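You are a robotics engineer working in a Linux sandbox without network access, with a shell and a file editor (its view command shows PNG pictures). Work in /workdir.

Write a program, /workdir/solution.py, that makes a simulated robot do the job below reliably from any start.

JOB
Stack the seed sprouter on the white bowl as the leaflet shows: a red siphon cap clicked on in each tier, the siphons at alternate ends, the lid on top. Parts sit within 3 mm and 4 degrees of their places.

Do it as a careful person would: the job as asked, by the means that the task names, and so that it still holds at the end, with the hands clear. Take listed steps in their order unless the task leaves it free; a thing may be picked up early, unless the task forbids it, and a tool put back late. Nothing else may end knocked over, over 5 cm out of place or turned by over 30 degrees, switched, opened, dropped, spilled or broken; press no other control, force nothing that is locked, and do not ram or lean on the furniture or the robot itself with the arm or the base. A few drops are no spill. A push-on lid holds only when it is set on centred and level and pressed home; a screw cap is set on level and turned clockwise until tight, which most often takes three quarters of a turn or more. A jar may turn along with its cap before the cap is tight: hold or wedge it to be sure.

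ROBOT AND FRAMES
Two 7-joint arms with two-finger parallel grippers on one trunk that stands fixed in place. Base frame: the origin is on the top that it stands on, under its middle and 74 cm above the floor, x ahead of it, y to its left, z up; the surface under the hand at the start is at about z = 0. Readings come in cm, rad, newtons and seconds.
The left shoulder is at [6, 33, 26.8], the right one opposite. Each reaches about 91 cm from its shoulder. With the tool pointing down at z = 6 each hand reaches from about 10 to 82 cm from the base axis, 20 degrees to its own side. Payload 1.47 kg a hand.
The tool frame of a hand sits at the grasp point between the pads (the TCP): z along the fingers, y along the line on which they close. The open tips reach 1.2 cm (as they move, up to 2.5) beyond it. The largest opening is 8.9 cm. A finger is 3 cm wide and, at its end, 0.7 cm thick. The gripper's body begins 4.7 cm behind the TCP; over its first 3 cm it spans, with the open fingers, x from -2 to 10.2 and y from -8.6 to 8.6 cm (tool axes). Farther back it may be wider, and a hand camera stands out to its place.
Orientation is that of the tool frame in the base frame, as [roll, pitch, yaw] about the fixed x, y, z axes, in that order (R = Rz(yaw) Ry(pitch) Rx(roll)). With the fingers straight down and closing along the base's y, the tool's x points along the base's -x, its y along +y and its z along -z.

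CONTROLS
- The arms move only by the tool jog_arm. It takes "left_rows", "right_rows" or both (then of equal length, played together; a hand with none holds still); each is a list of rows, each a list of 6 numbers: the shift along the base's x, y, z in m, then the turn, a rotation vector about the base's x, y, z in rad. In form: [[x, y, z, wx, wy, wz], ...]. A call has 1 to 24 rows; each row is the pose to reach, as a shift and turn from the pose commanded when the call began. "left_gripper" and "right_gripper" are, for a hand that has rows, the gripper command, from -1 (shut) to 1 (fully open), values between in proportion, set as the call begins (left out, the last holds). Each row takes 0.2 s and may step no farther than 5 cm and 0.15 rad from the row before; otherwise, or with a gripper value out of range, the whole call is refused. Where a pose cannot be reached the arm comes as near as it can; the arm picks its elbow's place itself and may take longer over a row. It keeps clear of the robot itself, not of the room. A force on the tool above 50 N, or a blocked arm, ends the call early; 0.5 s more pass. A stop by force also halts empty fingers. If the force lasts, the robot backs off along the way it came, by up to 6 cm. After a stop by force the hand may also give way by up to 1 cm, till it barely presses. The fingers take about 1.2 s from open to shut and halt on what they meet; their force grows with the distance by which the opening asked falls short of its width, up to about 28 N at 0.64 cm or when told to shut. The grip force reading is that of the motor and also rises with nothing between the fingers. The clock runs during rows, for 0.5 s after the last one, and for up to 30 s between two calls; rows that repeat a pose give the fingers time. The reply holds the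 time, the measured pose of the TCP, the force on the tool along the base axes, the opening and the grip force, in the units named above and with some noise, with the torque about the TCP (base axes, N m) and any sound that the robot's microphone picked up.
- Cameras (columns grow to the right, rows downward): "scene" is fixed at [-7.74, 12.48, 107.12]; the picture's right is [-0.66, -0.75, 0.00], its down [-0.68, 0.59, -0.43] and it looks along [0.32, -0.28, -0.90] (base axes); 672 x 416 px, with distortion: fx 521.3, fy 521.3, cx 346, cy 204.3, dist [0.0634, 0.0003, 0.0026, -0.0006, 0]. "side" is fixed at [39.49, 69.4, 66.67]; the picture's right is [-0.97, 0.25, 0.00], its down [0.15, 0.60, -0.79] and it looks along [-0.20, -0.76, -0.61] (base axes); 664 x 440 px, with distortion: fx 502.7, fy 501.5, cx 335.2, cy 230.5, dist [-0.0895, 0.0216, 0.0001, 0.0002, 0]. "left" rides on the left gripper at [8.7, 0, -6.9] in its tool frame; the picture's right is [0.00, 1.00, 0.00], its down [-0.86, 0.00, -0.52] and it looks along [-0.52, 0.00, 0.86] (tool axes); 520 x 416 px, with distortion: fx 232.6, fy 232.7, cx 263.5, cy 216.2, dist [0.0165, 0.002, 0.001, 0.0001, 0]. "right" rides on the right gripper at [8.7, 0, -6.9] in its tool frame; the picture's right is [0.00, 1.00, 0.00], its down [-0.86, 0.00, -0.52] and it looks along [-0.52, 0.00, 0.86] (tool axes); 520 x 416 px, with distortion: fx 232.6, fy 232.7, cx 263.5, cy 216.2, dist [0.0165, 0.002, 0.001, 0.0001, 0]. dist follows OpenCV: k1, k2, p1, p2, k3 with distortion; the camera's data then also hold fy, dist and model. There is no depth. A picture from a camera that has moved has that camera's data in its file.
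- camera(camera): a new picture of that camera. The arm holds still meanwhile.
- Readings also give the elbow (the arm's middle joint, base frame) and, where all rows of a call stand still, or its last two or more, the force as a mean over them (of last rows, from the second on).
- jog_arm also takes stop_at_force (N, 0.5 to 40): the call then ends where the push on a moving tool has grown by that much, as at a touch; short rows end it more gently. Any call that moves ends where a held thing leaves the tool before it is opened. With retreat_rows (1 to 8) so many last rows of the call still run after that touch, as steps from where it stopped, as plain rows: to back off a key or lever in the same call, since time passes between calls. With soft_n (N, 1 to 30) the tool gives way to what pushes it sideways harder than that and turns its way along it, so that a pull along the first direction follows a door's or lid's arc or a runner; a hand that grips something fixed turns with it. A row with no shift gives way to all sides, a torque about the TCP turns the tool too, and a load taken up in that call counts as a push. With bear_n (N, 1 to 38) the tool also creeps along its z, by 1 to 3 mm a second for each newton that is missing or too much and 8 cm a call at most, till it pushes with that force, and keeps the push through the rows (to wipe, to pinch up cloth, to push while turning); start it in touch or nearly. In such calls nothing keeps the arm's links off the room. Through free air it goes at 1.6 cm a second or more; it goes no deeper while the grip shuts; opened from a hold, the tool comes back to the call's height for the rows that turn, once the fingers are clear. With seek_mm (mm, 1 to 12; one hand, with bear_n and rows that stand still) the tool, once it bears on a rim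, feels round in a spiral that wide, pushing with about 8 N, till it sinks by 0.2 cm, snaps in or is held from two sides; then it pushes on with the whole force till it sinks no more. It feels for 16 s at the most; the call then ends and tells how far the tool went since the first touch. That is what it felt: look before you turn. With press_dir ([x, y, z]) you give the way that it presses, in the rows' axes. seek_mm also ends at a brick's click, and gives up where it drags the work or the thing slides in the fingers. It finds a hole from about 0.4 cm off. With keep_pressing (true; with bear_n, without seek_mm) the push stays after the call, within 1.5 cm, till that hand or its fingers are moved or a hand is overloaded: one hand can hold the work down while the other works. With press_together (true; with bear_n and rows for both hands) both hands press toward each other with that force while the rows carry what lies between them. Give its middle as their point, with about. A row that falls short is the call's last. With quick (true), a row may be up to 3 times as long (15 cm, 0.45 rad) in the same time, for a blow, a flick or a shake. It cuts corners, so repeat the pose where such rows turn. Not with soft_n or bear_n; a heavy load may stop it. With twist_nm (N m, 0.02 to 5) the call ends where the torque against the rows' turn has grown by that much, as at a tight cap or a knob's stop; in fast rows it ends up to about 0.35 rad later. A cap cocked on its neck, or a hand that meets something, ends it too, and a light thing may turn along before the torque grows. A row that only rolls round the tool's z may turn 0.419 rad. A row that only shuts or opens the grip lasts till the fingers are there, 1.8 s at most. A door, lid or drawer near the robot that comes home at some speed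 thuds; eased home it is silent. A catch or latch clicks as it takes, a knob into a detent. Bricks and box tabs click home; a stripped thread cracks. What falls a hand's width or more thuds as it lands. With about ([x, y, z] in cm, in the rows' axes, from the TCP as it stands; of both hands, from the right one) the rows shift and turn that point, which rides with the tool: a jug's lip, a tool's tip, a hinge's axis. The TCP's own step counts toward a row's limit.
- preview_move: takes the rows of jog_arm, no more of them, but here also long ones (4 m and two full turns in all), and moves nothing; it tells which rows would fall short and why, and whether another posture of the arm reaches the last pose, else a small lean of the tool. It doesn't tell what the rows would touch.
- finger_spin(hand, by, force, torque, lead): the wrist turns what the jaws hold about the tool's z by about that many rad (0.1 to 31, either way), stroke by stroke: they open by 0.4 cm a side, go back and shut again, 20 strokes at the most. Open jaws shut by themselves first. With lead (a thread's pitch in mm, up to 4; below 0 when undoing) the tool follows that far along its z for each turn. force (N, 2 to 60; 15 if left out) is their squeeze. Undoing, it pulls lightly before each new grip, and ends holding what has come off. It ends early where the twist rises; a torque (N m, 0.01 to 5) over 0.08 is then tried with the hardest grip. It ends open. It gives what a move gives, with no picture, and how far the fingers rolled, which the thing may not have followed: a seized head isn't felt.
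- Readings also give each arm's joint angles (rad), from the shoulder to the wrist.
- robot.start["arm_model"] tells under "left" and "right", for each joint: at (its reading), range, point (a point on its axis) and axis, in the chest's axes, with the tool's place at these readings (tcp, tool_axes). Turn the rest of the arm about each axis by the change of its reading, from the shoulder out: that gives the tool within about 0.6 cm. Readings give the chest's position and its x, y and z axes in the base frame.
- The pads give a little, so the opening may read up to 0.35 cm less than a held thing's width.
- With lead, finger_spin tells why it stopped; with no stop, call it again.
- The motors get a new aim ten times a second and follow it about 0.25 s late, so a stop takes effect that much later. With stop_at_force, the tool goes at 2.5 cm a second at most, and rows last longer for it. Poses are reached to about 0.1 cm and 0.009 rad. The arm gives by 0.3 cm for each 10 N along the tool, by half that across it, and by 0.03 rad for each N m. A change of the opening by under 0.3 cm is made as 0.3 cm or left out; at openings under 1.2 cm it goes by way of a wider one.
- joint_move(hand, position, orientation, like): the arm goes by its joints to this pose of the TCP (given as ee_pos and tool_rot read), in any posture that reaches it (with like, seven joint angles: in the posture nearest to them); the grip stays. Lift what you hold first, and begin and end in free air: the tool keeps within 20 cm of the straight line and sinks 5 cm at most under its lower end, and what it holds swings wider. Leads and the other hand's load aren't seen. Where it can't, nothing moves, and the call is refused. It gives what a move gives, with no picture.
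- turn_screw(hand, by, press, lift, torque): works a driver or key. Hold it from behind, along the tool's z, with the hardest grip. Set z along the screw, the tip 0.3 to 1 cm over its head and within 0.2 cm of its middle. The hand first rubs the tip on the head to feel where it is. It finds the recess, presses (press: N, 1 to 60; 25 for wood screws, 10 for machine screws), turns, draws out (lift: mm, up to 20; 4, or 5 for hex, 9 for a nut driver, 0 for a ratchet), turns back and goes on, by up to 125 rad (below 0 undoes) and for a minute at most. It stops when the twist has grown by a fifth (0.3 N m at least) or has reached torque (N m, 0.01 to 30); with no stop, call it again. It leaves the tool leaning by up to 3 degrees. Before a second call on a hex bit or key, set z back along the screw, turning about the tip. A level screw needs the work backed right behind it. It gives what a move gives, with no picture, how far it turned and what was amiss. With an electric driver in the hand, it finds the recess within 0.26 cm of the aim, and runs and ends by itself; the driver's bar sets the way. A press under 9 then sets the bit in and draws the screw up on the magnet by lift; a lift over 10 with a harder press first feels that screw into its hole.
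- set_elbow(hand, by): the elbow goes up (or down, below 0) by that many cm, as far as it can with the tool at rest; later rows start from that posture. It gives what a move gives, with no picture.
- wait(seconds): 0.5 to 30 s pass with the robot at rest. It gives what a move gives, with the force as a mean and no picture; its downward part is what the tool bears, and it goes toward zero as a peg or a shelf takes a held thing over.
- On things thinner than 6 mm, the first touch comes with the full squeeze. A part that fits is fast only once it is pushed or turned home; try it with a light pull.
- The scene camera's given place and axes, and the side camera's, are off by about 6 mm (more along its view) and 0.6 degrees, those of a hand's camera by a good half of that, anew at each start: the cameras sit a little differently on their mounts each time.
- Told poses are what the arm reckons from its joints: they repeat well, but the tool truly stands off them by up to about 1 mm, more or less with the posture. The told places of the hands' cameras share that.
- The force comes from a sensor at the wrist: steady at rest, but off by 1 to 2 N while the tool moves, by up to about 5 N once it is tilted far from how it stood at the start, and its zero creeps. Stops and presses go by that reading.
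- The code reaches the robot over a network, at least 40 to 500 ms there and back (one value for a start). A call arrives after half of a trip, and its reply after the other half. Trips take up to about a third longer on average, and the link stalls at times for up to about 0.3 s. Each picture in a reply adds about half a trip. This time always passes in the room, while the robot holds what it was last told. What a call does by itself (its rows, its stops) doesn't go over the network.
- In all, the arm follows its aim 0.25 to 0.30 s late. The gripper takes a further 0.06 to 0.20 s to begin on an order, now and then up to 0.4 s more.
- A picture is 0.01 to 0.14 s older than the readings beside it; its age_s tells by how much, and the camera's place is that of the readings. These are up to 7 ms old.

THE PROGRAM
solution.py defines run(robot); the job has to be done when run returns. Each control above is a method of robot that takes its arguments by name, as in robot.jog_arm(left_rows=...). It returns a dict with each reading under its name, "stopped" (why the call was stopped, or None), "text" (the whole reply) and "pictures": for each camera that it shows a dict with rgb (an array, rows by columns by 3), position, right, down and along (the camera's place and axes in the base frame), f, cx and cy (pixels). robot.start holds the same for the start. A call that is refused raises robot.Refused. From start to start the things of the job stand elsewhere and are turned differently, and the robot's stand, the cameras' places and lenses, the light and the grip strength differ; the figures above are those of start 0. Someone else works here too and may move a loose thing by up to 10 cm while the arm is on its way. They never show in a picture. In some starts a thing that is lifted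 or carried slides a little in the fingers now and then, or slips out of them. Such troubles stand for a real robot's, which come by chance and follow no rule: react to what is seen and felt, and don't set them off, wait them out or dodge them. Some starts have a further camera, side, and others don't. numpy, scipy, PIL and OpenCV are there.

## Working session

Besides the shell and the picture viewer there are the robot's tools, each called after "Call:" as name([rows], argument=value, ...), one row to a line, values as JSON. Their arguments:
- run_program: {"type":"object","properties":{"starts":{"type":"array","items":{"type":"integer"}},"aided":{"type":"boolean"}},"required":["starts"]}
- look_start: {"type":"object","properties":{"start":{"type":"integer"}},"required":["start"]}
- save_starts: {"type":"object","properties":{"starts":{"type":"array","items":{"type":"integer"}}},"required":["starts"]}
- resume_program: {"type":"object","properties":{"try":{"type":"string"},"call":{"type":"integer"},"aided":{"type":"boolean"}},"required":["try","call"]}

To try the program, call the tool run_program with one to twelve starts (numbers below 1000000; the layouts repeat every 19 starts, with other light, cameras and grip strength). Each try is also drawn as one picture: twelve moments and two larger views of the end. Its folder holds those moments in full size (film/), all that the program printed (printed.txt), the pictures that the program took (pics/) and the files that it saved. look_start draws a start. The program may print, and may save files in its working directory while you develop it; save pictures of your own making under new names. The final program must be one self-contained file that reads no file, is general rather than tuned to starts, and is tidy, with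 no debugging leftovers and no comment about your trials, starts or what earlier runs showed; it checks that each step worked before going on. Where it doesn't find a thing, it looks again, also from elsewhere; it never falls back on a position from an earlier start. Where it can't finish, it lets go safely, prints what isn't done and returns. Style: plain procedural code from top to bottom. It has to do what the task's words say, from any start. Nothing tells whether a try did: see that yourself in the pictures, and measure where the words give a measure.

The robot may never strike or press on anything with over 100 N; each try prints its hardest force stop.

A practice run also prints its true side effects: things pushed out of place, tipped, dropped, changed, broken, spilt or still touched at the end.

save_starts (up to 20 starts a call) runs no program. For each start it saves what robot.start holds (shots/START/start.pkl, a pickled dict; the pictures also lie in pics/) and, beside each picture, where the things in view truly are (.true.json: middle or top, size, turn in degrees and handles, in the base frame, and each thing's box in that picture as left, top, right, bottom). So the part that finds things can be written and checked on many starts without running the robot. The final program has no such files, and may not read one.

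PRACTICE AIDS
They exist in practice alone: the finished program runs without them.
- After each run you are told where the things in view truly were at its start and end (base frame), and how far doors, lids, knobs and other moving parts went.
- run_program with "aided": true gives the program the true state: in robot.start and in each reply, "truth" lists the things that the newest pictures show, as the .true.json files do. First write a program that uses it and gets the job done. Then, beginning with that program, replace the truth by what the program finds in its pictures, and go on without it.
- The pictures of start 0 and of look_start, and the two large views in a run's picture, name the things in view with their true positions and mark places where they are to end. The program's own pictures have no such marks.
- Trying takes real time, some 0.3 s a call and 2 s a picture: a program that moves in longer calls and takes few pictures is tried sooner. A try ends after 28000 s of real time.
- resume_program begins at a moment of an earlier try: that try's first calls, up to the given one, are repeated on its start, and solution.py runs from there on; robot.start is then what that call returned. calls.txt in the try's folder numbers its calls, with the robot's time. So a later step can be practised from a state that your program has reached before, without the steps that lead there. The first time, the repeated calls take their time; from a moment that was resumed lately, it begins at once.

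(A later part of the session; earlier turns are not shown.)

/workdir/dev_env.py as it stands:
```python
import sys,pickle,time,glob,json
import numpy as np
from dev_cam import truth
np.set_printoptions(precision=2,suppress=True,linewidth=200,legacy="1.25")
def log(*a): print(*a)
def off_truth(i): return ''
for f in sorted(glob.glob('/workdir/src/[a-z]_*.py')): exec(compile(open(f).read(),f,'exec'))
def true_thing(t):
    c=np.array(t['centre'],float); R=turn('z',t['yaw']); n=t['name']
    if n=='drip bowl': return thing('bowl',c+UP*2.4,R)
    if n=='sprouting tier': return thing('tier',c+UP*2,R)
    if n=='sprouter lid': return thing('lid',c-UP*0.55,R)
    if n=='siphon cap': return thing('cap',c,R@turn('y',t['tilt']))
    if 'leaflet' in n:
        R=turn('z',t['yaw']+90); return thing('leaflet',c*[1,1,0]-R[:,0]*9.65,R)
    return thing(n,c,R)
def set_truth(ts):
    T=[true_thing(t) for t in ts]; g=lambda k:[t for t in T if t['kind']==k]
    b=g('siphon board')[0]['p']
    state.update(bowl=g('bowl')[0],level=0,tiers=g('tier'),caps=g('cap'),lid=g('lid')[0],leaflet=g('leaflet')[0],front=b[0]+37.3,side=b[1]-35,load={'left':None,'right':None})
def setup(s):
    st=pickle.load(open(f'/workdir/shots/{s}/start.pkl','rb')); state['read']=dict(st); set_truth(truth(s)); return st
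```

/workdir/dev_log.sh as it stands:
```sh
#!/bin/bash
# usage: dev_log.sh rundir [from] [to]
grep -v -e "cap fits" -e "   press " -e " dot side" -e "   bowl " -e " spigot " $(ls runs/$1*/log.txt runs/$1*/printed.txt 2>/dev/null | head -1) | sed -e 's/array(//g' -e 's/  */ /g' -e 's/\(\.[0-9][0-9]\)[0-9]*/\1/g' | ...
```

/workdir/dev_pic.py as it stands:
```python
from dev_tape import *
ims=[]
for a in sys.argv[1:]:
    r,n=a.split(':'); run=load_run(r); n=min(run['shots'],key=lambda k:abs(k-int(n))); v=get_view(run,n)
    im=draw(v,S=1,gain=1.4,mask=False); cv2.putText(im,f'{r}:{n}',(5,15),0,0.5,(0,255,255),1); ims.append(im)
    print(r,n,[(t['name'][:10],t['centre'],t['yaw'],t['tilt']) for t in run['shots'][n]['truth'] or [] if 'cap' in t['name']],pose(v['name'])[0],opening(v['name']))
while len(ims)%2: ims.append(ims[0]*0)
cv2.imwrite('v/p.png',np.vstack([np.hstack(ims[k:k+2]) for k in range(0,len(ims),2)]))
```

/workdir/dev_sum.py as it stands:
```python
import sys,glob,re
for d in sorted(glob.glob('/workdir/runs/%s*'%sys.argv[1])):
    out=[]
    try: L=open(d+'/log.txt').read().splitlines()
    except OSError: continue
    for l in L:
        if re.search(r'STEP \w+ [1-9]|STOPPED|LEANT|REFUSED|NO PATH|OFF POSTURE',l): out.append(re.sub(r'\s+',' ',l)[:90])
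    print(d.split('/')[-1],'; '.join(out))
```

Call:
run_program(starts=[202,203,204,205,206,207,208,209,210,211,212,213])

```text
start 202: the program ran to its end; ended at 1012 s after 692 calls; force stops 0; side effects: none; picture: runs/035_start202/film.png
truly, at the start (base frame, cm): drip bowl middle [32.6, 0.1, 2.4], turned 150.0 degrees; sprouting tier middle [35.0, 16.1, 2.9], turned -3.0 degrees; sprouting tier middle [39.1, 31.6, 2.9], turned -92.0 degrees; sprouting tier middle [35.2, -16.0, 2.9], turned 173.0 degrees; sprouter lid middle [34.9, -31.0, 2.4], turned 0.0 degrees; siphon cap middle [22.7, -18.4, 2.0], turned -90.0 degrees; siphon cap middle [22.7, -24.4, 2.0], turned -90.0 degrees; siphon cap middle [19.0, -27.5, 1.2], turned -170.0 degrees; sprouter leaflet middle [56.4, 0.1, 13.3], turned -90.0 degrees; siphon board middle [31.9, -24.4, 0.5], turned -90.0 degrees; tray board middle [35.4, 22.7, 0.5], turned -93.0 degrees
truly, at the end (base frame, cm): drip bowl middle [32.6, 0.1, 2.4], turned 150.0 degrees; sprouting tier middle [32.6, 0.1, 9.6], turned -30.0 degrees; sprouting tier middle [32.5, 0.1, 13.0], turned 150.0 degrees; sprouting tier middle [32.6, 0.1, 6.2], turned 150.0 degrees; sprouter lid middle [34.9, -31.0, 2.4], turned 0.0 degrees; siphon cap middle [28.5, 2.5, 6.1], turned -123.0 degrees; siphon cap middle [36.7, -2.3, 9.5], turned -21.0 degrees; siphon cap middle [13.7, -28.6, 0.8], turned -75.0 degrees; siphon board middle [31.9, -24.4, 0.5], turned -90.0 degrees; tray board middle [35.4, 22.7, 0.5], turned -93.0 degrees
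Not done: the cap of tier 3, the lid.
cpu 58.1

start 203: the program ran to its end; ended at 789 s after 471 calls; force stops 0; side effects: none; picture: runs/035_start203/film.png
truly, at the start (base frame, cm): drip bowl middle [35.5, 3.7, 2.4], turned 23.0 degrees; sprouting tier middle [39.7, 21.6, 2.9], turned 11.0 degrees; sprouting tier middle [36.2, 37.7, 2.9], turned 126.0 degrees; sprouting tier middle [41.8, -13.5, 2.9], turned -170.0 degrees; sprouter lid middle [42.1, -28.8, 2.4], turned -86.0 degrees; siphon cap middle [27.7, -13.4, 2.0], turned -90.0 degrees; siphon cap middle [30.7, -21.8, 1.8], turned -136.0 degrees; siphon cap middle [20.9, -25.8, 0.9], turned 70.0 degrees; siphon board middle [36.9, -19.4, 0.5], turned -90.0 degrees; tray board middle [38.5, 28.1, 0.5], turned -79.0 degrees; sprouter leaflet middle [62.4, 0.6, 13.3], turned -87.0 degrees
truly, at the end (base frame, cm): drip bowl middle [35.6, 3.7, 2.4], turned 23.0 degrees; sprouting tier middle [35.6, 3.7, 9.6], turned -157.0 degrees; sprouting tier middle [35.6, 3.8, 13.0], turned 22.0 degrees; sprouting tier middle [35.6, 3.8, 6.2], turned 23.0 degrees; sprouter lid middle [35.6, 3.8, 15.9], turned 22.0 degrees; siphon cap middle [40.0, 5.6, 6.1], turned -19.0 degrees; siphon cap middle [31.2, 1.9, 9.5], turned -6.0 degrees; siphon cap middle [40.0, 5.6, 12.9], turned -143.0 degrees; tray board middle [38.5, 28.1, 0.5], turned -79.0 degrees; siphon board middle [36.9, -19.4, 0.5], turned -90.0 degrees
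The sprouter is stacked.
cpu 22.6

start 204: the program ran to its end; ended at 787 s after 486 calls; force stops 0; side effects: none; picture: runs/035_start204/film.png
truly, at the start (base frame, cm): drip bowl middle [27.2, -4.8, 2.4], turned 41.0 degrees; sprouting tier middle [33.1, 12.8, 2.9], turned -3.0 degrees; sprouting tier middle [31.8, 30.9, 2.9], turned 8.0 degrees; sprouting tier middle [36.6, -23.0, 2.9], turned 94.0 degrees; sprouter lid middle [39.6, -42.7, 2.3], turned 134.0 degrees; siphon cap middle [25.2, -24.3, 1.8], turned -7.0 degrees; siphon cap middle [22.7, -29.4, 2.0], turned -90.0 degrees; siphon cap middle [24.2, -37.5, 1.8], turned 52.0 degrees; sprouter leaflet middle [56.0, -4.6, 13.3], turned -90.0 degrees; siphon board middle [31.9, -29.4, 0.5], turned -90.0 degrees; tray board middle [33.5, 19.4, 0.5], turned -93.0 degrees
truly, at the end (base frame, cm): drip bowl middle [27.2, -4.8, 2.4], turned 41.0 degrees; sprouting tier middle [27.2, -4.9, 9.6], turned -139.0 degrees; sprouting tier middle [27.2, -4.9, 13.0], turned 41.0 degrees; sprouting tier middle [27.1, -4.8, 6.2], turned 41.0 degrees; sprouter lid middle [27.2, -4.8, 15.9], turned -138.0 degrees; siphon cap middle [30.8, -1.7, 6.1], turned -19.0 degrees; siphon cap middle [23.5, -8.0, 9.5], turned -112.0 degrees; siphon cap middle [30.8, -1.7, 12.9], turned 83.0 degrees; siphon board middle [31.9, -29.4, 0.5], turned -90.0 degrees; tray board middle [33.5, 19.4, 0.5], turned -93.0 degrees; sprouter leaflet middle [56.0, -4.6, 13.3], turned -90.0 degrees
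The sprouter is stacked.
cpu 19.9

start 205: the program ran to its end; ended at 992 s after 701 calls; force stops 0; side effects: none; picture: runs/035_start205/film.png
truly, at the start (base frame, cm): drip bowl middle [29.4, 4.6, 2.4], turned -94.0 degrees; sprouting tier middle [27.5, 20.8, 2.9], turned -177.0 degrees; sprouting tier middle [27.9, 41.4, 2.9], turned 46.0 degrees; sprouting tier middle [34.1, -13.7, 2.9], turned -7.0 degrees; sprouter lid middle [34.5, -29.4, 2.4], turned -30.0 degrees; siphon cap middle [23.0, -7.8, 1.8], turned -33.0 degrees; siphon cap middle [22.9, -15.8, 1.8], turned -128.0 degrees; siphon cap middle [17.0, -21.2, 0.9], turned -83.0 degrees; siphon board middle [30.4, -19.9, 0.5], turned -97.0 degrees; sprouter leaflet middle [57.8, 3.6, 13.3], turned -89.0 degrees; tray board middle [29.9, 31.1, 0.5], turned -89.0 degrees
truly, at the end (base frame, cm): drip bowl middle [29.4, 4.5, 2.4], turned -94.0 degrees; sprouting tier middle [29.4, 4.6, 9.6], turned 87.0 degrees; sprouting tier middle [29.4, 4.6, 13.0], turned -94.0 degrees; sprouting tier middle [29.4, 4.6, 6.2], turned -94.0 degrees; sprouter lid middle [29.4, 4.6, 15.9], turned 86.0 degrees; siphon cap middle [29.1, -0.2, 6.1], turned 46.0 degrees; siphon cap middle [29.7, 9.4, 9.5], turned 91.0 degrees; siphon cap middle [29.1, -0.2, 12.9], turned 82.0 degrees; tray board middle [29.9, 31.1, 0.5], turned -89.0 degrees; siphon board middle [30.4, -19.9, 0.5], turned -97.0 degrees
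The sprouter is stacked.
cpu 42.6

start 206: the program ran to its end; ended at 701 s after 471 calls; force stops 0; side effects: none; picture: runs/035_start206/film.png
truly, at the start (base frame, cm): drip bowl middle [35.8, -2.3, 2.4], turned -109.0 degrees; sprouting tier middle [39.3, 16.0, 2.9], turned -1.0 degrees; sprouting tier middle [41.8, 34.0, 2.9], turned 63.0 degrees; sprouting tier middle [41.0, -20.0, 2.9], turned -2.0 degrees; sprouter lid middle [42.7, -37.4, 2.4], turned -151.0 degrees; siphon cap middle [29.0, -14.1, 1.8], turned -174.0 degrees; siphon cap middle [28.6, -26.2, 2.0], turned -92.0 degrees; siphon cap middle [28.5, -30.2, 1.8], turned -5.0 degrees; sprouter leaflet middle [61.9, -0.8, 13.3], turned -90.0 degrees; tray board middle [39.4, 22.6, 0.5], turned -91.0 degrees; siphon board middle [37.8, -26.5, 0.5], turned -92.0 degrees
truly, at the end (base frame, cm): drip bowl middle [35.8, -2.3, 2.4], turned -109.0 degrees; sprouting tier middle [35.7, -2.1, 9.6], turned 71.0 degrees; sprouting tier middle [35.7, -2.1, 13.0], turned -109.0 degrees; sprouting tier middle [35.8, -2.2, 6.2], turned -109.0 degrees; sprouter lid middle [35.7, -2.2, 15.9], turned -109.0 degrees; siphon cap middle [34.2, -6.8, 6.1], turned 7.0 degrees; siphon cap middle [37.3, 2.4, 9.5], turned -97.0 degrees; siphon cap middle [34.1, -6.7, 12.9], turned -134.0 degrees; siphon board middle [37.8, -26.5, 0.5], turned -92.0 degrees; tray board middle [39.4, 22.6, 0.5], turned -91.0 degrees
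The sprouter is stacked.
cpu 19.4

start 207: the program ran to its end; ended at 795 s after 536 calls; force stops 0; side effects: none; picture: runs/035_start207/film.png
truly, at the start (base frame, cm): drip bowl middle [34.1, 2.1, 2.4], turned -145.0 degrees; sprouting tier middle [32.4, 21.4, 2.9], turned 160.0 degrees; sprouting tier middle [38.2, 36.2, 2.9], turned -11.0 degrees; sprouting tier middle [35.2, -16.6, 2.9], turned 0.0 degrees; sprouter lid middle [35.7, -32.5, 2.4], turned 146.0 degrees; siphon cap middle [23.2, -11.9, 1.8], turned 41.0 degrees; siphon cap middle [23.0, -23.3, 2.0], turned -90.0 degrees; siphon cap middle [15.0, -27.2, 0.9], turned -174.0 degrees; sprouter leaflet middle [57.5, 4.8, 13.3], turned -90.0 degrees; siphon board middle [32.2, -23.3, 0.5], turned -90.0 degrees; tray board middle [32.5, 25.8, 0.5], turned -97.0 degrees
truly, at the end (base frame, cm): drip bowl middle [34.1, 2.1, 2.4], turned -145.0 degrees; sprouting tier middle [34.2, 2.0, 9.6], turned 35.0 degrees; sprouting tier middle [34.2, 2.0, 13.0], turned -145.0 degrees; sprouting tier middle [34.1, 2.1, 6.2], turned -145.0 degrees; sprouter lid middle [34.1, 2.1, 15.9], turned -145.0 degrees; siphon cap middle [30.2, -0.7, 6.1], turned -122.0 degrees; siphon cap middle [38.1, 4.8, 9.5], turned 13.0 degrees; siphon cap middle [30.2, -0.7, 12.9], turned -123.0 degrees; tray board middle [32.5, 25.8, 0.5], turned -97.0 degrees; siphon board middle [32.2, -23.3, 0.5], turned -90.0 degrees
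The sprouter is stacked.
cpu 30.2

start 208: the program ran to its end; ended at 893 s after 618 calls; force stops 0; side effects: none; picture: runs/035_start208/film.png
truly, at the start (base frame, cm): drip bowl middle [24.8, 7.6, 2.4], turned 94.0 degrees; sprouting tier middle [27.0, 24.6, 2.9], turned -11.0 degrees; sprouting tier middle [29.5, 37.5, 2.9], turned -11.0 degrees; sprouting tier middle [29.9, -12.8, 2.9], turned 0.0 degrees; sprouter lid middle [29.9, -26.0, 2.4], turned 0.0 degrees; siphon cap middle [17.9, -10.3, 1.8], turned -173.0 degrees; siphon cap middle [17.7, -19.4, 2.0], turned -90.0 degrees; siphon cap middle [11.4, -21.1, 0.9], turned -89.0 degrees; sprouter leaflet middle [52.6, 9.9, 13.3], turned -90.0 degrees; siphon board middle [26.9, -19.4, 0.5], turned -90.0 degrees; tray board middle [28.3, 31.0, 0.5], turned -101.0 degrees
truly, at the end (base frame, cm): drip bowl middle [24.8, 7.6, 2.4], turned 94.0 degrees; sprouting tier middle [24.9, 7.7, 9.6], turned -87.0 degrees; sprouting tier middle [24.9, 7.6, 13.0], turned 93.0 degrees; sprouting tier middle [24.9, 7.6, 6.2], turned 94.0 degrees; sprouter lid middle [24.9, 7.6, 15.9], turned 93.0 degrees; siphon cap middle [24.6, 12.4, 6.1], turned 153.0 degrees; siphon cap middle [25.2, 2.9, 9.5], turned -109.0 degrees; siphon cap middle [24.7, 12.4, 12.9], turned 19.0 degrees; tray board middle [28.3, 31.0, 0.5], turned -101.0 degrees; siphon board middle [26.9, -19.4, 0.5], turned -90.0 degrees; sprouter leaflet middle [52.6, 9.9, 13.3], turned -90.0 degrees
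The sprouter is stacked.
cpu 26.1

start 209: the program ran to its end; ended at 1170 s after 655 calls; force stops 0; side effects: none; picture: runs/035_start209/film.png
truly, at the start (base frame, cm): drip bowl middle [23.4, -9.1, 2.4], turned -172.0 degrees; sprouting tier middle [25.7, 9.5, 2.9], turned -138.0 degrees; sprouting tier middle [34.5, 24.0, 2.9], turned -13.0 degrees; sprouting tier middle [29.9, -27.8, 2.9], turned 0.0 degrees; sprouter lid middle [36.8, -45.2, 2.4], turned -164.0 degrees; siphon cap middle [17.7, -28.4, 2.0], turned -90.0 degrees; siphon cap middle [19.1, -32.2, 1.8], turned 22.0 degrees; siphon cap middle [16.7, -36.2, 1.8], turned 101.0 degrees; sprouter leaflet middle [51.9, -10.0, 13.3], turned -93.0 degrees; siphon board middle [26.9, -34.4, 0.5], turned -90.0 degrees; tray board middle [27.7, 14.5, 0.5], turned -102.0 degrees
truly, at the end (base frame, cm): drip bowl middle [23.4, -9.1, 2.4], turned -172.0 degrees; sprouting tier middle [23.5, -9.2, 9.6], turned 9.0 degrees; sprouting tier middle [23.4, -9.2, 13.0], turned -171.0 degrees; sprouting tier middle [23.4, -9.2, 6.2], turned -172.0 degrees; sprouter lid middle [23.4, -9.1, 15.9], turned -171.0 degrees; siphon cap middle [18.7, -9.9, 6.1], turned 62.0 degrees; siphon cap middle [18.7, -9.9, 12.9], turned -93.0 degrees; siphon board middle [26.9, -34.4, 0.5], turned -90.0 degrees; sprouter leaflet middle [51.9, -10.0, 13.3], turned -93.0 degrees; tray board middle [27.7, 14.5, 0.5], turned -102.0 degrees
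The sprouter is stacked.
cpu 37.7

start 210: the program ran to its end; ended at 825 s after 520 calls; force stops 0; side effects: none; picture: runs/035_start210/film.png
truly, at the start (base frame, cm): drip bowl middle [32.2, 5.1, 2.4], turned -122.0 degrees; sprouting tier middle [34.6, 23.4, 2.9], turned -3.0 degrees; sprouting tier middle [35.3, 36.6, 2.9], turned -3.0 degrees; sprouting tier middle [34.9, -12.8, 2.9], turned 0.0 degrees; sprouter lid middle [40.2, -32.6, 2.3], turned 108.0 degrees; siphon cap middle [22.9, -10.1, 1.8], turned -130.0 degrees; siphon cap middle [22.7, -19.4, 2.0], turned -90.0 degrees; siphon cap middle [26.9, -23.8, 1.8], turned -1.0 degrees; sprouter leaflet middle [57.8, 2.5, 13.3], turned -88.0 degrees; siphon board middle [31.9, -19.4, 0.5], turned -90.0 degrees; tray board middle [35.0, 30.0, 0.5], turned -93.0 degrees
truly, at the end (base frame, cm): drip bowl middle [32.3, 5.1, 2.4], turned -122.0 degrees; sprouting tier middle [32.3, 5.0, 9.6], turned 58.0 degrees; sprouting tier middle [32.2, 4.9, 13.0], turned -121.0 degrees; sprouting tier middle [32.3, 5.0, 6.2], turned -122.0 degrees; sprouter lid middle [32.3, 5.0, 15.9], turned -121.0 degrees; siphon cap middle [29.7, 1.0, 6.1], turned -118.0 degrees; siphon cap middle [29.7, 0.8, 12.9], turned -97.0 degrees; tray board middle [35.0, 30.0, 0.5], turned -93.0 degrees; siphon board middle [31.9, -19.4, 0.5], turned -90.0 degrees
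The sprouter is stacked.
cpu 22.5

start 211: the program ran to its end; ended at 965 s after 630 calls; force stops 0; side effects: none; picture: runs/035_start211/film.png
truly, at the start (base frame, cm): drip bowl middle [40.4, -4.9, 2.4], turned 72.0 degrees; sprouting tier middle [36.6, 13.7, 2.9], turned 0.0 degrees; sprouting tier middle [32.2, 28.8, 2.9], turned 46.0 degrees; sprouting tier middle [39.9, -22.8, 2.9], turned 0.0 degrees; sprouter lid middle [43.1, -39.7, 2.4], turned 108.0 degrees; siphon cap middle [29.3, -24.1, 1.8], turned 12.0 degrees; siphon cap middle [28.1, -32.3, 1.8], turned -153.0 degrees; siphon cap middle [22.8, -35.8, 1.1], turned -156.0 degrees; sprouter leaflet middle [62.0, -8.0, 13.3], turned -88.0 degrees; siphon board middle [36.9, -29.4, 0.5], turned -90.0 degrees; tray board middle [36.6, 20.3, 0.5], turned -90.0 degrees
truly, at the end (base frame, cm): drip bowl middle [40.4, -4.9, 2.4], turned 72.0 degrees; sprouting tier middle [40.4, -4.8, 9.6], turned -108.0 degrees; sprouting tier middle [40.4, -4.8, 13.0], turned 71.0 degrees; sprouting tier middle [40.4, -4.9, 6.2], turned 72.0 degrees; sprouter lid middle [40.4, -4.8, 15.9], turned 71.0 degrees; siphon cap middle [41.9, -0.4, 6.1], turned -115.0 degrees; siphon cap middle [38.9, -9.4, 9.5], turned -91.0 degrees; siphon cap middle [41.9, -0.2, 12.9], turned -95.0 degrees; siphon board middle [36.9, -29.4, 0.5], turned -90.0 degrees; tray board middle [36.6, 20.3, 0.5], turned -90.0 degrees
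The sprouter is stacked.
cpu 38.4

start 212: the program ran to its end; ended at 796 s after 459 calls; force stops 0; side effects: none; picture: runs/035_start212/film.png
truly, at the start (base frame, cm): drip bowl middle [38.8, -7.0, 2.4], turned -170.0 degrees; sprouting tier middle [34.8, 10.2, 2.9], turned -8.0 degrees; sprouting tier middle [36.9, 30.9, 2.9], turned -105.0 degrees; sprouting tier middle [39.9, -22.8, 2.9], turned 0.0 degrees; sprouter lid middle [43.2, -41.3, 2.4], turned -57.0 degrees; siphon cap middle [29.0, -20.4, 1.8], turned 62.0 degrees; siphon cap middle [27.7, -29.4, 2.0], turned -90.0 degrees; siphon cap middle [20.6, -35.3, 0.9], turned 68.0 degrees; sprouter leaflet middle [62.8, -2.1, 13.3], turned -90.0 degrees; tray board middle [37.8, 19.9, 0.5], turned -93.0 degrees; siphon board middle [36.9, -29.4, 0.5], turned -90.0 degrees
truly, at the end (base frame, cm): drip bowl middle [38.8, -7.0, 2.4], turned -170.0 degrees; sprouting tier middle [38.9, -7.1, 9.6], turned 10.0 degrees; sprouting tier middle [38.9, -7.1, 13.0], turned -170.0 degrees; sprouting tier middle [38.8, -7.0, 6.2], turned -170.0 degrees; sprouter lid middle [38.8, -7.0, 15.9], turned 11.0 degrees; siphon cap middle [34.1, -7.9, 6.1], turned -76.0 degrees; siphon cap middle [43.6, -6.2, 9.5], turned -116.0 degrees; siphon cap middle [34.1, -8.0, 12.9], turned -161.0 degrees; siphon board middle [36.9, -29.4, 0.5], turned -90.0 degrees; tray board middle [37.8, 19.9, 0.5], turned -93.0 degrees
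The sprouter is stacked.
cpu 20.5

start 213: the program ran to its end; ended at 841 s after 593 calls; force stops 0; side effects: none; picture: runs/035_start213/film.png
truly, at the start (base frame, cm): drip bowl middle [33.4, 5.2, 2.4], turned 113.0 degrees; sprouting tier middle [37.0, 22.6, 2.9], turned -2.0 degrees; sprouting tier middle [41.7, 40.7, 2.9], turned 73.0 degrees; sprouting tier middle [39.9, -12.8, 2.9], turned 0.0 degrees; sprouter lid middle [42.6, -28.3, 2.4], turned -82.0 degrees; siphon cap middle [27.6, -9.3, 1.8], turned -87.0 degrees; siphon cap middle [29.5, -17.8, 1.8], turned -26.0 degrees; siphon cap middle [23.1, -21.6, 1.1], turned -171.0 degrees; siphon board middle [36.9, -19.4, 0.5], turned -90.0 degrees; sprouter leaflet middle [62.5, 13.1, 13.3], turned -92.0 degrees; tray board middle [37.3, 29.2, 0.5], turned -92.0 degrees
truly, at the end (base frame, cm): drip bowl middle [33.4, 5.2, 2.4], turned 113.0 degrees; sprouting tier middle [33.4, 5.1, 9.6], turned -67.0 degrees; sprouting tier middle [33.4, 5.1, 13.0], turned 113.0 degrees; sprouting tier middle [33.5, 5.1, 6.2], turned 113.0 degrees; sprouter lid middle [33.4, 5.2, 15.9], turned -67.0 degrees; siphon cap middle [31.6, 9.5, 6.1], turned 108.0 degrees; siphon cap middle [35.3, 0.7, 9.5], turned 108.0 degrees; siphon cap middle [31.5, 9.5, 12.9], turned 111.0 degrees; tray board middle [37.3, 29.2, 0.5], turned -92.0 degrees; siphon board middle [36.9, -19.4, 0.5], turned -90.0 degrees; sprouter leaflet middle [62.5, 13.1, 13.3], turned -92.0 degrees
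The sprouter is stacked.
cpu 31.6
```

```bash
cd /workdir; python dev_sum.py 035 | cut -c1-400; grep -E "UNSETTLED|LEANT" runs/035*/log.txt | head; grep -c "HEARD.*snap" runs/035*/log.txt | tr '\n' ' '; W=200 ./dev_log.sh 035_start202 280 440 | grep -v "stack \[\|survey"
```

```text
035_start202 [307 439s] STEP fit_siphon 1 level 3; [336 481s] STEP fit_siphon 2 level 3; [365 525s] STEP fit_siphon 3 level 3; [416 602s] STEP fit_siphon 4 level 3; [445 645s] STEP fit_siphon 5 level 3; [474 687s] STEP fit_siphon 6 level 3; [503 733s] STEP fit_siphon 7 level 3; [554 807s] STEP fit_siphon 8 level 3; [583 852s] STEP fit_siphon 9 level 3; [612 897s] STEP fit_siphon 10 level 3; [641 9
035_start203 
035_start204 [193 322s] STOPPED joint_move stopped (left hand): the held thing left the tool; the comma; [212 351s] STEP stack_tier 1 level 1
035_start205 [153 202s] STEP fit_siphon 1 level 1; [504 706s] STEP fit_siphon 1 level 3
035_start206 
035_start207 [369 540s] STEP fit_siphon 1 level 3
035_start208 
035_start209 [158 292s] STEP fit_siphon 1 level 1; [387 686s] REFUSED right [-0.71 -0.49 0.02 2.66 0.22 1.47 0.19] [-0.93 -0.44 0.05 2.92 0.2; [403 713s] STOPPED joint_move stopped (right hand): the held thing left the tool; the comm; [424 746s] STEP fit_siphon 1 level 3
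035_start210 [73 126s] OFF POSTURE right [ 0.96 0.03 0.09 2.32 -0. 0.79 0.04] [ 0.62 0.03 0.43 2.32 -0.; [482 768s] STEP close_lid 1 level 3
035_start211 [404 612s] STEP fit_siphon 1 level 3; [442 669s] STEP fit_siphon 2 level 3
035_start212 [454 786s] OFF POSTURE right [ 1.03 0.03 -0.02 2.03 -0.48 1.37 2.22] [ 0.72 0.04 0.29 2.03
035_start213 
runs/035_start207/log.txt:[349 518s]    UNSETTLED left [-5.13 -2.38 -1.28]
runs/035_start202/log.txt:2 runs/035_start203/log.txt:3 runs/035_start204/log.txt:3 runs/035_start205/log.txt:3 runs/035_start206/log.txt:3 runs/035_start207/log.txt:3 runs/035_start208/log.txt:3 runs/035_start209/log.txt:3 runs/035_start210/log.txt:3 runs/035_start211/log.txt:3 runs/035_start212/log.txt:3 runs/035_start213/log.txt:3 [286 409s] cap [ 13.66 -28.61 0.84] [-0.97 -0.24 0. ] found 0.89 0.05 
[289 417s] cap [ 13.65 -28.62 0.75] [-0.97 -0.23 0. ] found 0.94 0.05 
[289 417s] end -1.0 facing 0.55 ratio 0.22
[289 417s] cap plan None
[307 439s] STEP fit_siphon 1 level 3
[315 451s] cap [ 13.66 -28.61 0.9 ] [-0.97 -0.25 0. ] found 0.94 0.05 
[318 459s] cap [ 13.66 -28.61 0.8 ] [-0.97 -0.23 0. ] found 0.94 0.05 
[318 459s] end -1.0 facing 0.55 ratio 0.21
[318 459s] cap plan None
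[336 481s] STEP fit_siphon 2 level 3
[344 493s] cap [ 13.7 -28.59 0.97] [-0.97 -0.24 0. ] found 0.98 0.05 
[347 501s] cap [ 13.69 -28.59 0.88] [-0.97 -0.24 0. ] found 0.98 0.05 
[347 501s] end -1.0 facing 0.55 ratio 0.2
[347 501s] cap plan None
[365 525s] STEP fit_siphon 3 level 3
[373 539s] cap [ 13.66 -28.61 0.83] [-0.97 -0.24 0. ] found 0.98 0.05 
[376 547s] cap [ 13.66 -28.61 0.8 ] [-0.97 -0.24 0. ] found 0.99 0.04 
[376 547s] end -1.0 facing 0.55 ratio 0.21
[376 547s] cap plan None
[416 602s] STEP fit_siphon 4 level 3
[424 615s] cap [ 13.66 -28.62 0.86] [-0.97 -0.24 0. ] found 0.94 0.05 
[427 622s] cap [ 13.69 -28.6 0.76] [0.97 0.24 0. ] found 0.9 0.05 
[427 622s] end 1.0 facing 0.55 ratio 0.23
[427 622s] cap plan None
```

```bash
cd /workdir; grep "survey" runs/035_start202/log.txt | sed 's/.*caps/caps/' | head -3; W=200 ./dev_log.sh 035_start202 90 286 | grep -E "cap |STEP|STOP" | head -30; python dev_pic.py 035_start202:286 035_start202:289 035_start202:315 035_start202:318; W=200 ./dev_log.sh 035_start207 320 400 | grep -v "stack \[\|survey"
```

```text
caps [array([ 23.34, -18.63,   1.5 ]), array([ 22.94, -24.37,   1.5 ]), array([ 19.64, -27.46,   1.5 ])] bowl [33.2 -0.1  4.8] -57.5 61.0
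caps [array([ 14.11, -28.63,   1.5 ])] bowl [32.48  0.05  4.82] -57.5 61.0
caps [array([ 14.07, -28.6 ,   1.5 ])] bowl [32.47  0.09  4.82] -57.5 61.0
[90 132s] STEP fit_siphon 0 level 1
[96 140s] cap [ 22.69 -18.42 1.95] [0. 0. 1.] found 0.96 0.05 
[96 140s] cap plan ('left', 1.37, None, [0. , 0. , 2.3]), [ 0., 0., -1.]), [ 1.26, 0.39, -0. , 1.92, 0. , 0.83, 1.26]))
[103 152s] cap from hover [ 0.04 0.02 -0.02] found 1.0 
[118 173s] cap in hand [-0.06 0.01 -0.04] found 1.0 
[124 182s] cap touch [0.06 0.02 0.11] [-0.5 0.2 0.9]
[130 189s] cap in tier [ 4.59 -0. -1.8 ] 2.71
[148 215s] cap in tier [ 4.86 -0.01 -1.8 ] 2.05
[148 215s] STEP stack_tier 0 level 1
[185 267s] STEP fit_siphon 0 level 2
[191 274s] cap [ 22.72 -24.4 2. ] [0. 0. 1.] found 1.0 0.05 
[191 274s] cap plan ('left', 0.89, None, [0. , 0. , 2.3]), [ 0., 0., -1.]), [ 1.29, 0.57, -0. , 1.65, 0. , 0.93, -0.55]))
[195 280s] cap from hover [-0.02 -0.02 -0.01] found 1.0 
[209 301s] cap in hand [-0.05 0.01 -0.03] found 1.0 
[215 310s] cap touch [ 0.02 -0.02 0.15] [0.2 0.3 0.8]
[221 317s] cap in tier [ 4.86 0. -1.8 ] 2.79
[241 345s] cap in tier [ 4.84 0.02 -1.8 ] 2.7
[241 345s] STEP stack_tier 0 level 2
[277 395s] STEP fit_siphon 0 level 3
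[286 409s] cap [ 13.66 -28.61 0.84] [-0.97 -0.24 0. ] found 0.89 0.05 
035_start202 286 [] [ 20.97 -23.17   9.06] 8.88
035_start202 289 [] [ 20.34 -30.3   14.07] 8.88
035_start202 315 [] [ 20.98 -23.13   8.97] 8.88
035_start202 318 [] [ 20.39 -30.22  14.07] 8.88
[322 471s] lowered [0.01 0.01 0.44] [-0.1 -0.1 0.2] True
[322 471s] nest 0.04 [-0.02, -0.03, 0.0]
[325 474s] pull [-0.07 -0.08] [ 0.01 -0.09 0.09] [-0.3 0.4 2.2]
[331 481s] on stack tier [ 0.04 0.08 -0.01] yaw -0.26 tilt 0.36 found 1.0 0.03 
[331 481s] STEP fit_siphon 0 level 3
[338 493s] cap [ 15.07 -27.26 0.86] [-0.99 -0.1 0. ] found 0.78 0.05 
[342 502s] cap [ 15.06 -27.25 0.87] [-1. -0.1 0. ] found 0.87 0.04 
[342 502s] end -1.0 facing 0.53 ratio 0.2
[342 502s] cap plan ('left', 12.27, 45, [-0.75, -0. , 2.25]), [0.71, 0. , 0.71]), [ 1.2 , 0.82, -0.07, 1.34, 0.8 , 1.39, -2.23]))
[347 515s] cap from hover [ 0.02 0.03 -0. ] found 0.96 
[349 518s] UNSETTLED left [-5.13 -2.38 -1.28]
[369 540s] STEP fit_siphon 1 level 3
[378 556s] cap [ 15.06 -27.25 0.9 ] [-0.99 -0.11 0. ] found 0.81 0.05 
[382 565s] cap [ 15.05 -27.24 0.85] [-0.99 -0.11 0. ] found 0.88 0.04 
[382 565s] end -1.0 facing 0.53 ratio 0.24
[382 565s] cap plan ('left', 18.25, 45, [-0.75, -0. , 2.25]), [ 0.71, -0. , 0.71]), [ 1.19, 0.82, -0.07, 1.35, 0.81, 1.37, -2.23]))
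[387 578s] cap from hover [ 0.04 0.02 -0. ] found 0.98 
[392 588s] lowered [-0.07 0.03 0.02] [ 0.2 -0.4 -0.2] False
[393 589s] shut 1.68 [ 0.5 -0.5 -0.1] [-0.79 -0. 2.21]
[398 599s] lowered [-0.05 -0. 0.6 ] [ 0.3 -0.4 0.2] True
[398 599s] set down -0.0 1.68
```

View /workdir/v/p.png

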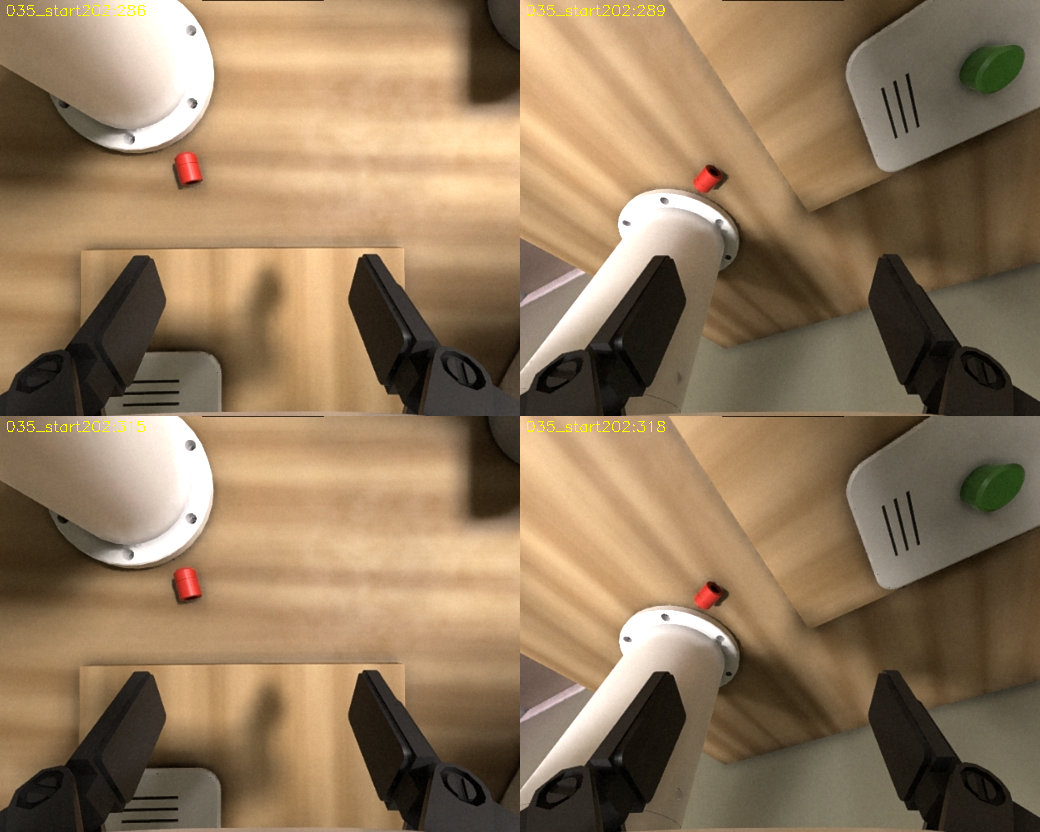

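```bash
cd /workdir; cat dev_near.py; cat dev_plan.py; head -50 ex10.py; grep -l preview_move ex*.py lib*.py; grep -rh -A6 "preview" runs/00[1-9]*/printed.txt | head -60
```

```text
from dev_plan import *
def scene(s,level):
    setup(s); state.update(failed=[],places=[],clicked=0,astray=None,unreached={'left':[],'right':[]}); setq('right',LOOKOUT)
    for k in range(level):
        caps=np.mean([c['p'] for c in state['caps']],0); t=min(state['tiers'],key=lambda t:np.linalg.norm(t['p']-caps)); forget(t)
        state['places'].append({**t,'p':t['p']-UP*4}); state['level']+=1
    state['caps']=[]
def against(what,rng):
    if what=='stack':
        b=state['bowl']; o=outline(0,8); k=rng.integers(len(o)); pt=o[k]; n=unit(np.sign(pt)*np.maximum(np.abs(pt)-[HALF_LENGTH-CORNER,HALF_WIDTH-CORNER],0))
        pt=placed(b,np.r_[pt,0]); n=b['R']@np.r_[n,0]
    else:
        L=state['leaflet']
        if what=='front': pt=placed(L,np.array([0,rng.uniform(-21,21),0])); n=-L['R'][:,0]
        else: sg=rng.choice([-1,1]); pt=placed(L,np.array([rng.uniform(0,8),sg*21,0])); n=sg*L['R'][:,1]
    a=rng.choice([90,90,rng.uniform(0,90),rng.uniform(0,90),0])*rng.choice([-1,1]); gap=rng.choice([0,0,0.5,1.5])
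    d=CAP_HALF*np.cos(np.radians(a))+CAP_RADIUS*abs(np.sin(np.radians(a)))+gap
    cap=thing('cap',(pt+n*d)*[1,1,0]+UP*CAP_RADIUS,turn('z',heading_of(n)+a+rng.choice([0,180]))@turn('y',90)); cap['sure']=True
    return cap,a,gap,heading_of(n)
if __name__=='__main__':
    what=sys.argv[1]; rng=np.random.default_rng(int(sys.argv[2])); ok=0; N=int(sys.argv[3])
    for i in range(N):
        s=int(rng.integers(19)); level=int(rng.integers(1,4)); scene(s,level)
        cap,a,gap,hn=against(what,rng); state['caps']=[cap]; t0=time.time()
        pl=regrasp_plan(cap); ok+=pl is not None
        txt='NONE'
        if pl:
            R=pl['route'][0][1]; txt='%s cost %.1f lean %.0f firm %.2f across %.2f'%(pl['hand'],pl['cost'],np.degrees(np.arctan2(R[2,0],-R[2,2])),firmness(pl['load']['p'],pl['load']['R'][:,2]),abs(pl['load']['R'][1,2]))
        print(s,'level',level,cap['p'][:2],'normal %.0f'%hn,'angle %.0f'%a,'gap',gap,txt,'%.1fs'%(time.time()-t0),flush=True)
    print(what,ok,'of',N)
from dev_env import *
import dev_env
def log(*a): pass
dev_env.log=log
def setq(hand,q):
    state['read'][hand+'_joint angles']=list(q); state['read'][other(hand)+'_joint angles']=list(PARKED)
STAT=[]
def go(plan,load=None,gap=3):
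    h=plan['hand']
    state['read'][other(h)+'_joint angles']=list(PARKED)
    q0=joints(h); path=find_path(h,plan['posture'],gap,load)
    setq(h,plan['posture'])
    if path is None: return 'NOPATH'
    if load is None: return len(path)
    line=np.vstack([np.linspace(a,b,15) for a,b in zip([q0]+path,path)]); tcp,tool=forward(h,line)[:2]; tip=tcp+2.4*tool[:,:,2]
    L=np.linalg.norm(np.diff(tip,axis=0),axis=1).sum(); STAT.append((load['kind']+('R' if 'way' not in plan else ''),tip[:,2].max(),L,len(path)))
    return '%d z%.0f L%.0f'%(len(path),tip[:,2].max(),L)
def carry(pl,make,gap):
    h=pl['hand']; state['load'][h]=pl['load']; p2=make(); b=go(p2,pl['load'],gap); state['load'][h]=None
    return p2,b
def sim(s):
    setup(s); state.update(failed=[],places=[],clicked=0,astray=None,unreached={'left':[],'right':[]})
    [c.update(sure=True) for c in state['caps']]; setq('right',LOOKOUT); out=[]; t0=time.time()
    for level in range(3):
        caps=np.mean([c['p'] for c in state['caps']],0)
        t=min(state['tiers'],key=lambda t:np.linalg.norm(t['p']-caps))
        pl=cheapest(tray_plan(t,h) for h in HANDS)
        if not pl: out.append('T:FAIL'); 
        else:
            a=go(pl); forget(t)
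            p2,b=carry(pl,lambda:choose(pl['hand'],seat_options(pl['load']),0.3),0.3)
            out.append('T%s%.1f(%s,%s)'%(pl['hand'][0],pl['cost'],a,b))
        forget(t); state['places'].append({**t,'p':t['p']-UP*4}); state['level']+=1
        cap=min(state['caps'],key=lambda c:np.linalg.norm(c['p']-stack_top()['p']))
        txt='C%d:'%round(tilt_of(cap['R']))
        for k in range(4):
            pl=cheapest(direct_plan(cap,h) for h in HANDS) or regrasp_plan(cap)
            if not pl: txt+='FAIL'; break
            a=go(pl); forget(cap)
            if 'then' not in pl:
                p2,b=carry(pl,lambda:choose(pl['hand'],seat_options(pl['load']),1.7),1.7)
                txt+='D%s%.1f(%s,%s)'%(pl['hand'][0],pl['cost'],a,b); break
            pl['load']=squared(pl['load']); p2,b=carry(pl,lambda:set_down_plan(pl['hand'],pl['load'],pl["then"],cap,pl["spots"]),1.7)
            lean=np.degrees(np.arctan2(pl['route'][0][1][2,0],-pl['route'][0][1][2,2]))
            txt+='%s%s[%.0f>%d%s]%.1f(%s,%s) '%('S' if upright_lean(squared(pl['load'])['R'][:,2]).round()==pl['then'] and pl['gap']<3.5 else 'L',pl['hand'][0],lean,pl['then'],'e' if pl['gap']>3.5 else 's' if abs(pl['load']['R'][1,2])>0.2 else '',pl['cost'],a,b)
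            p,R=p2['route'][0]; cap=thing('cap',p+R@pl['load']['p'],R@pl['load']['R']); cap['sure']=True; state['caps'].append(cap)
        forget(cap); out.append(txt)
    pl=cheapest(tray_plan(state['lid'],h) for h in HANDS)
    if pl:
        a=go(pl); forget(state['lid']); p2,b=carry(pl,lambda:choose(pl['hand'],seat_options(pl['load']),2.3),2.3)
    out.append('Lid%s%.1f(%s,%s)'%(pl['hand'][0],pl['cost'],a,b) if pl else 'Lid:FAIL')
    print(s,' | '.join(out),'%.0fs'%(time.time()-t0),flush=True)
if __name__=='__main__':
    for s in map(int,sys.argv[1:]): sim(s)
    for k in('tier','capR','cap','lid'):
        a=np.array([s[1:] for s in STAT if s[0]==k]); print(k,len(a),*[np.percentile(a[:,i],[50,75,90,100]) for i in range(3)])
def run(robot):
    state.update(robot=robot, read=dict(robot.start), wood={}, mount={hand: np.zeros(6) for hand in HANDS},
                 load={hand: None for hand in HANDS}, bowl=None, leaflet=None, lid=None, tiers=[], caps=[],
                 level=0, clicked=0, capped=False, dot=0.0, heard="", astray=None, taken=None, places=[], failed=[],
                 unreached={hand: [] for hand in HANDS}, front=62.0, side=-60.0)
    for h in HANDS*2: go_to(h,LOOKOUT)
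    for h in ('left','right'):
        go_to(other(h),LOOKOUT); go_to(other(h),PARKED); set_gap(h,3.2)
        for name,c in (('base',np.array([6.,-33,0])),('post',np.zeros(3))):
          for az in ((0,45,80) if name=='base' else (0,-50)):
            for lean,flip in ((60,180),(30,180),(-40,0)):
                way=turn('z',az)[:,0]; R=tool_axes(az+flip,lean); off=-tip_reach(3.2)*R[:,2]
                p=c+way*18+UP*9+off
                plan=choose(h,[{'cost':0,'route':[(p,R)]}],3.2)
                if not plan or not go_to(h,plan['posture']): log('no',h,name,az,lean); continue
                low=c+way*16+UP*(0.2+1.5*abs(R[2,0]))+off-pose(h)[0]
                rows=[np.r_[(low-way*0.5*k)/100,0,0,0].tolist() for k in range(24)]
                r=robot.preview_move(**{h+'_rows':rows})
                log(h,name,az,lean,r['text'][:330].replace('\n','|'))
ex10.py
ex9.py
```

```bash
cd /workdir; grep -rl "base 45" runs/*/log.txt runs/*/printed.txt 2>/dev/null | head; for f in $(grep -rl "base 45" runs/*/log.txt 2>/dev/null); do cut -c1-420 $f; done; cat ex9.py | head -40
```

```text
runs/029_start5/log.txt
[4 11s] no left base 0 60
[4 11s] no left base 0 30
[4 11s] no left base 0 -40
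[7 16s] left base 45 60 left hand would fall short: row 18, 19, 20, 21, 22, 23, 24 (row 18: the arm would meet the robot's body; short by 0.4 cm and 0.0 rad; no clear posture reaches the last pose from here)
[10 20s] left base 45 30 left hand would fall short: row 13, 14, 15, 16, 17, 18, 19, 20, 21, 22, 23, 24 (row 13: the arm would meet the robot's body; short by 0.6 cm and 0.0 rad; no clear posture reaches the last pose from here)
[12 25s] left base 45 -40 left hand would fall short: row 18, 19, 20, 21, 22, 23, 24 (row 18: the arm would meet the robot's body; short by 0.5 cm and 0.0 rad; no clear posture reaches the last pose from here)
[12 25s] no left base 80 60
[12 25s] no left base 80 30
[12 25s] no left base 80 -40
[15 31s] left post 0 60 left hand would fall short: row 22, 23, 24 (row 22: the arm would meet the robot's body; short by 0.4 cm and 0.0 rad; no clear posture reaches the last pose from here)
[17 32s] left post 0 30 left hand would fall short: row 22, 23, 24 (row 22: the arm would meet the robot's body; short by 0.3 cm and 0.0 rad; no clear posture reaches the last pose from here)
[19 36s] left post 0 -40 left hand would fall short: row 23, 24 (row 23: the arm would meet the robot's body; short by 0.8 cm and 0.0 rad; no clear posture reaches the last pose from here)
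[22 42s] left post -50 60 left hand would fall short: row 22, 23, 24 (row 22: the arm would meet the robot's body; short by 0.4 cm and 0.0 rad; no clear posture reaches the last pose from here)
[22 42s] no left post -50 30
[26 49s] left post -50 -40 left hand would fall short: row 23, 24 (row 23: the arm would meet the robot's body; short by 0.7 cm and 0.0 rad; no clear posture reaches the last pose from here)
[30 56s] no right base 0 60
[30 56s] no right base 0 30
[33 59s] right base 0 -40 right hand would fall short: row 17, 18, 19, 20, 21, 22, 23, 24 (row 17: the arm would meet the robot's body; short by 0.4 cm and 0.0 rad; no clear posture reaches the last pose from here)
[33 59s] no right base 45 60
[33 59s] no right base 45 30
[35 61s] right base 45 -40 right hand would fall short: row 18, 19, 20, 21, 22, 23, 24 (row 18: the arm would meet the robot's body; short by 0.6 cm and 0.0 rad; no clear posture reaches the last pose from here)
[35 61s] no right base 80 60
[35 61s] no right base 80 30
[35 61s] no right base 80 -40
[37 65s] right post 0 60 right hand would fall short: row 22, 23, 24 (row 22: the arm would meet the robot's body; short by 0.3 cm and 0.0 rad; no clear posture reaches the last pose from here)
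[39 66s] right post 0 30 right hand would fall short: row 23, 24 (row 23: the arm would meet the robot's body; short by 0.8 cm and 0.0 rad; no clear posture reaches the last pose from here)
[41 70s] right post 0 -40 right hand would fall short: row 23, 24 (row 23: the arm would meet the robot's body; short by 0.8 cm and 0.0 rad; no clear posture reaches the last pose from here)
[41 70s] no right post -50 60
[41 70s] no right post -50 30
[41 70s] no right post -50 -40
def run(robot):
    state.update(robot=robot, read=dict(robot.start), wood={}, mount={hand: np.zeros(6) for hand in HANDS},
                 load={hand: None for hand in HANDS}, bowl=None, leaflet=None, lid=None, tiers=[], caps=[],
                 level=0, clicked=0, capped=False, dot=0.0, heard="", astray=None, taken=None, places=[], failed=[],
                 unreached={hand: [] for hand in HANDS}, front=62.0, side=-60.0)
    def gaps(h):
        C,rad,_,L=robot_balls(h,joints(h),opening(h)); C=C[0]
        O,orad,_,OL=robot_balls(other(h),joints(other(h)),opening(other(h))); O=O[0]
        D=cdist(C,O)-rad[:,None]-orad; S=(cdist(C,C)-rad[:,None]-rad)[L<=1][:,L>=4]
        return 'other %.1f %s self %.1f %s'%(D.min(),np.unravel_index(D.argmin(),D.shape),S.min(),np.unravel_index(S.argmin(),S.shape))
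    for h in HANDS*2: go_to(h,LOOKOUT)
    for h in ('left','right'):
        go_to(other(h),LOOKOUT); go_to(other(h),PARKED); set_gap(h,3.2)
        for yaw,lean in ((0,0),(90,0),(180,0),(-90,0),(180,-30),(0,30),(0,45)):
            R=tool_axes(yaw,lean); p=np.array([28.,-35,12])
            plan=choose(h,[{'cost':0,'route':[(p,R)]}],3.2)
            if not plan or not go_to(h,plan['posture']): log('no',h,yaw,lean); continue
            rows=[[-0.008*(k+1),0,0,0,0,0] for k in range(24)]
            r=robot.preview_move(**{h+'_rows':rows})
            log(h,yaw,lean,r['text'][:400])
            st=call('jog_arm',**{h+'_rows':rows})
            log('  ->',pose(h)[0],angle_between(pose(h)[1],R),joints(h),gaps(h),st['stopped'],force(h),st['text'][:200].replace('\n','|'))
            jog(h,p,R)
```

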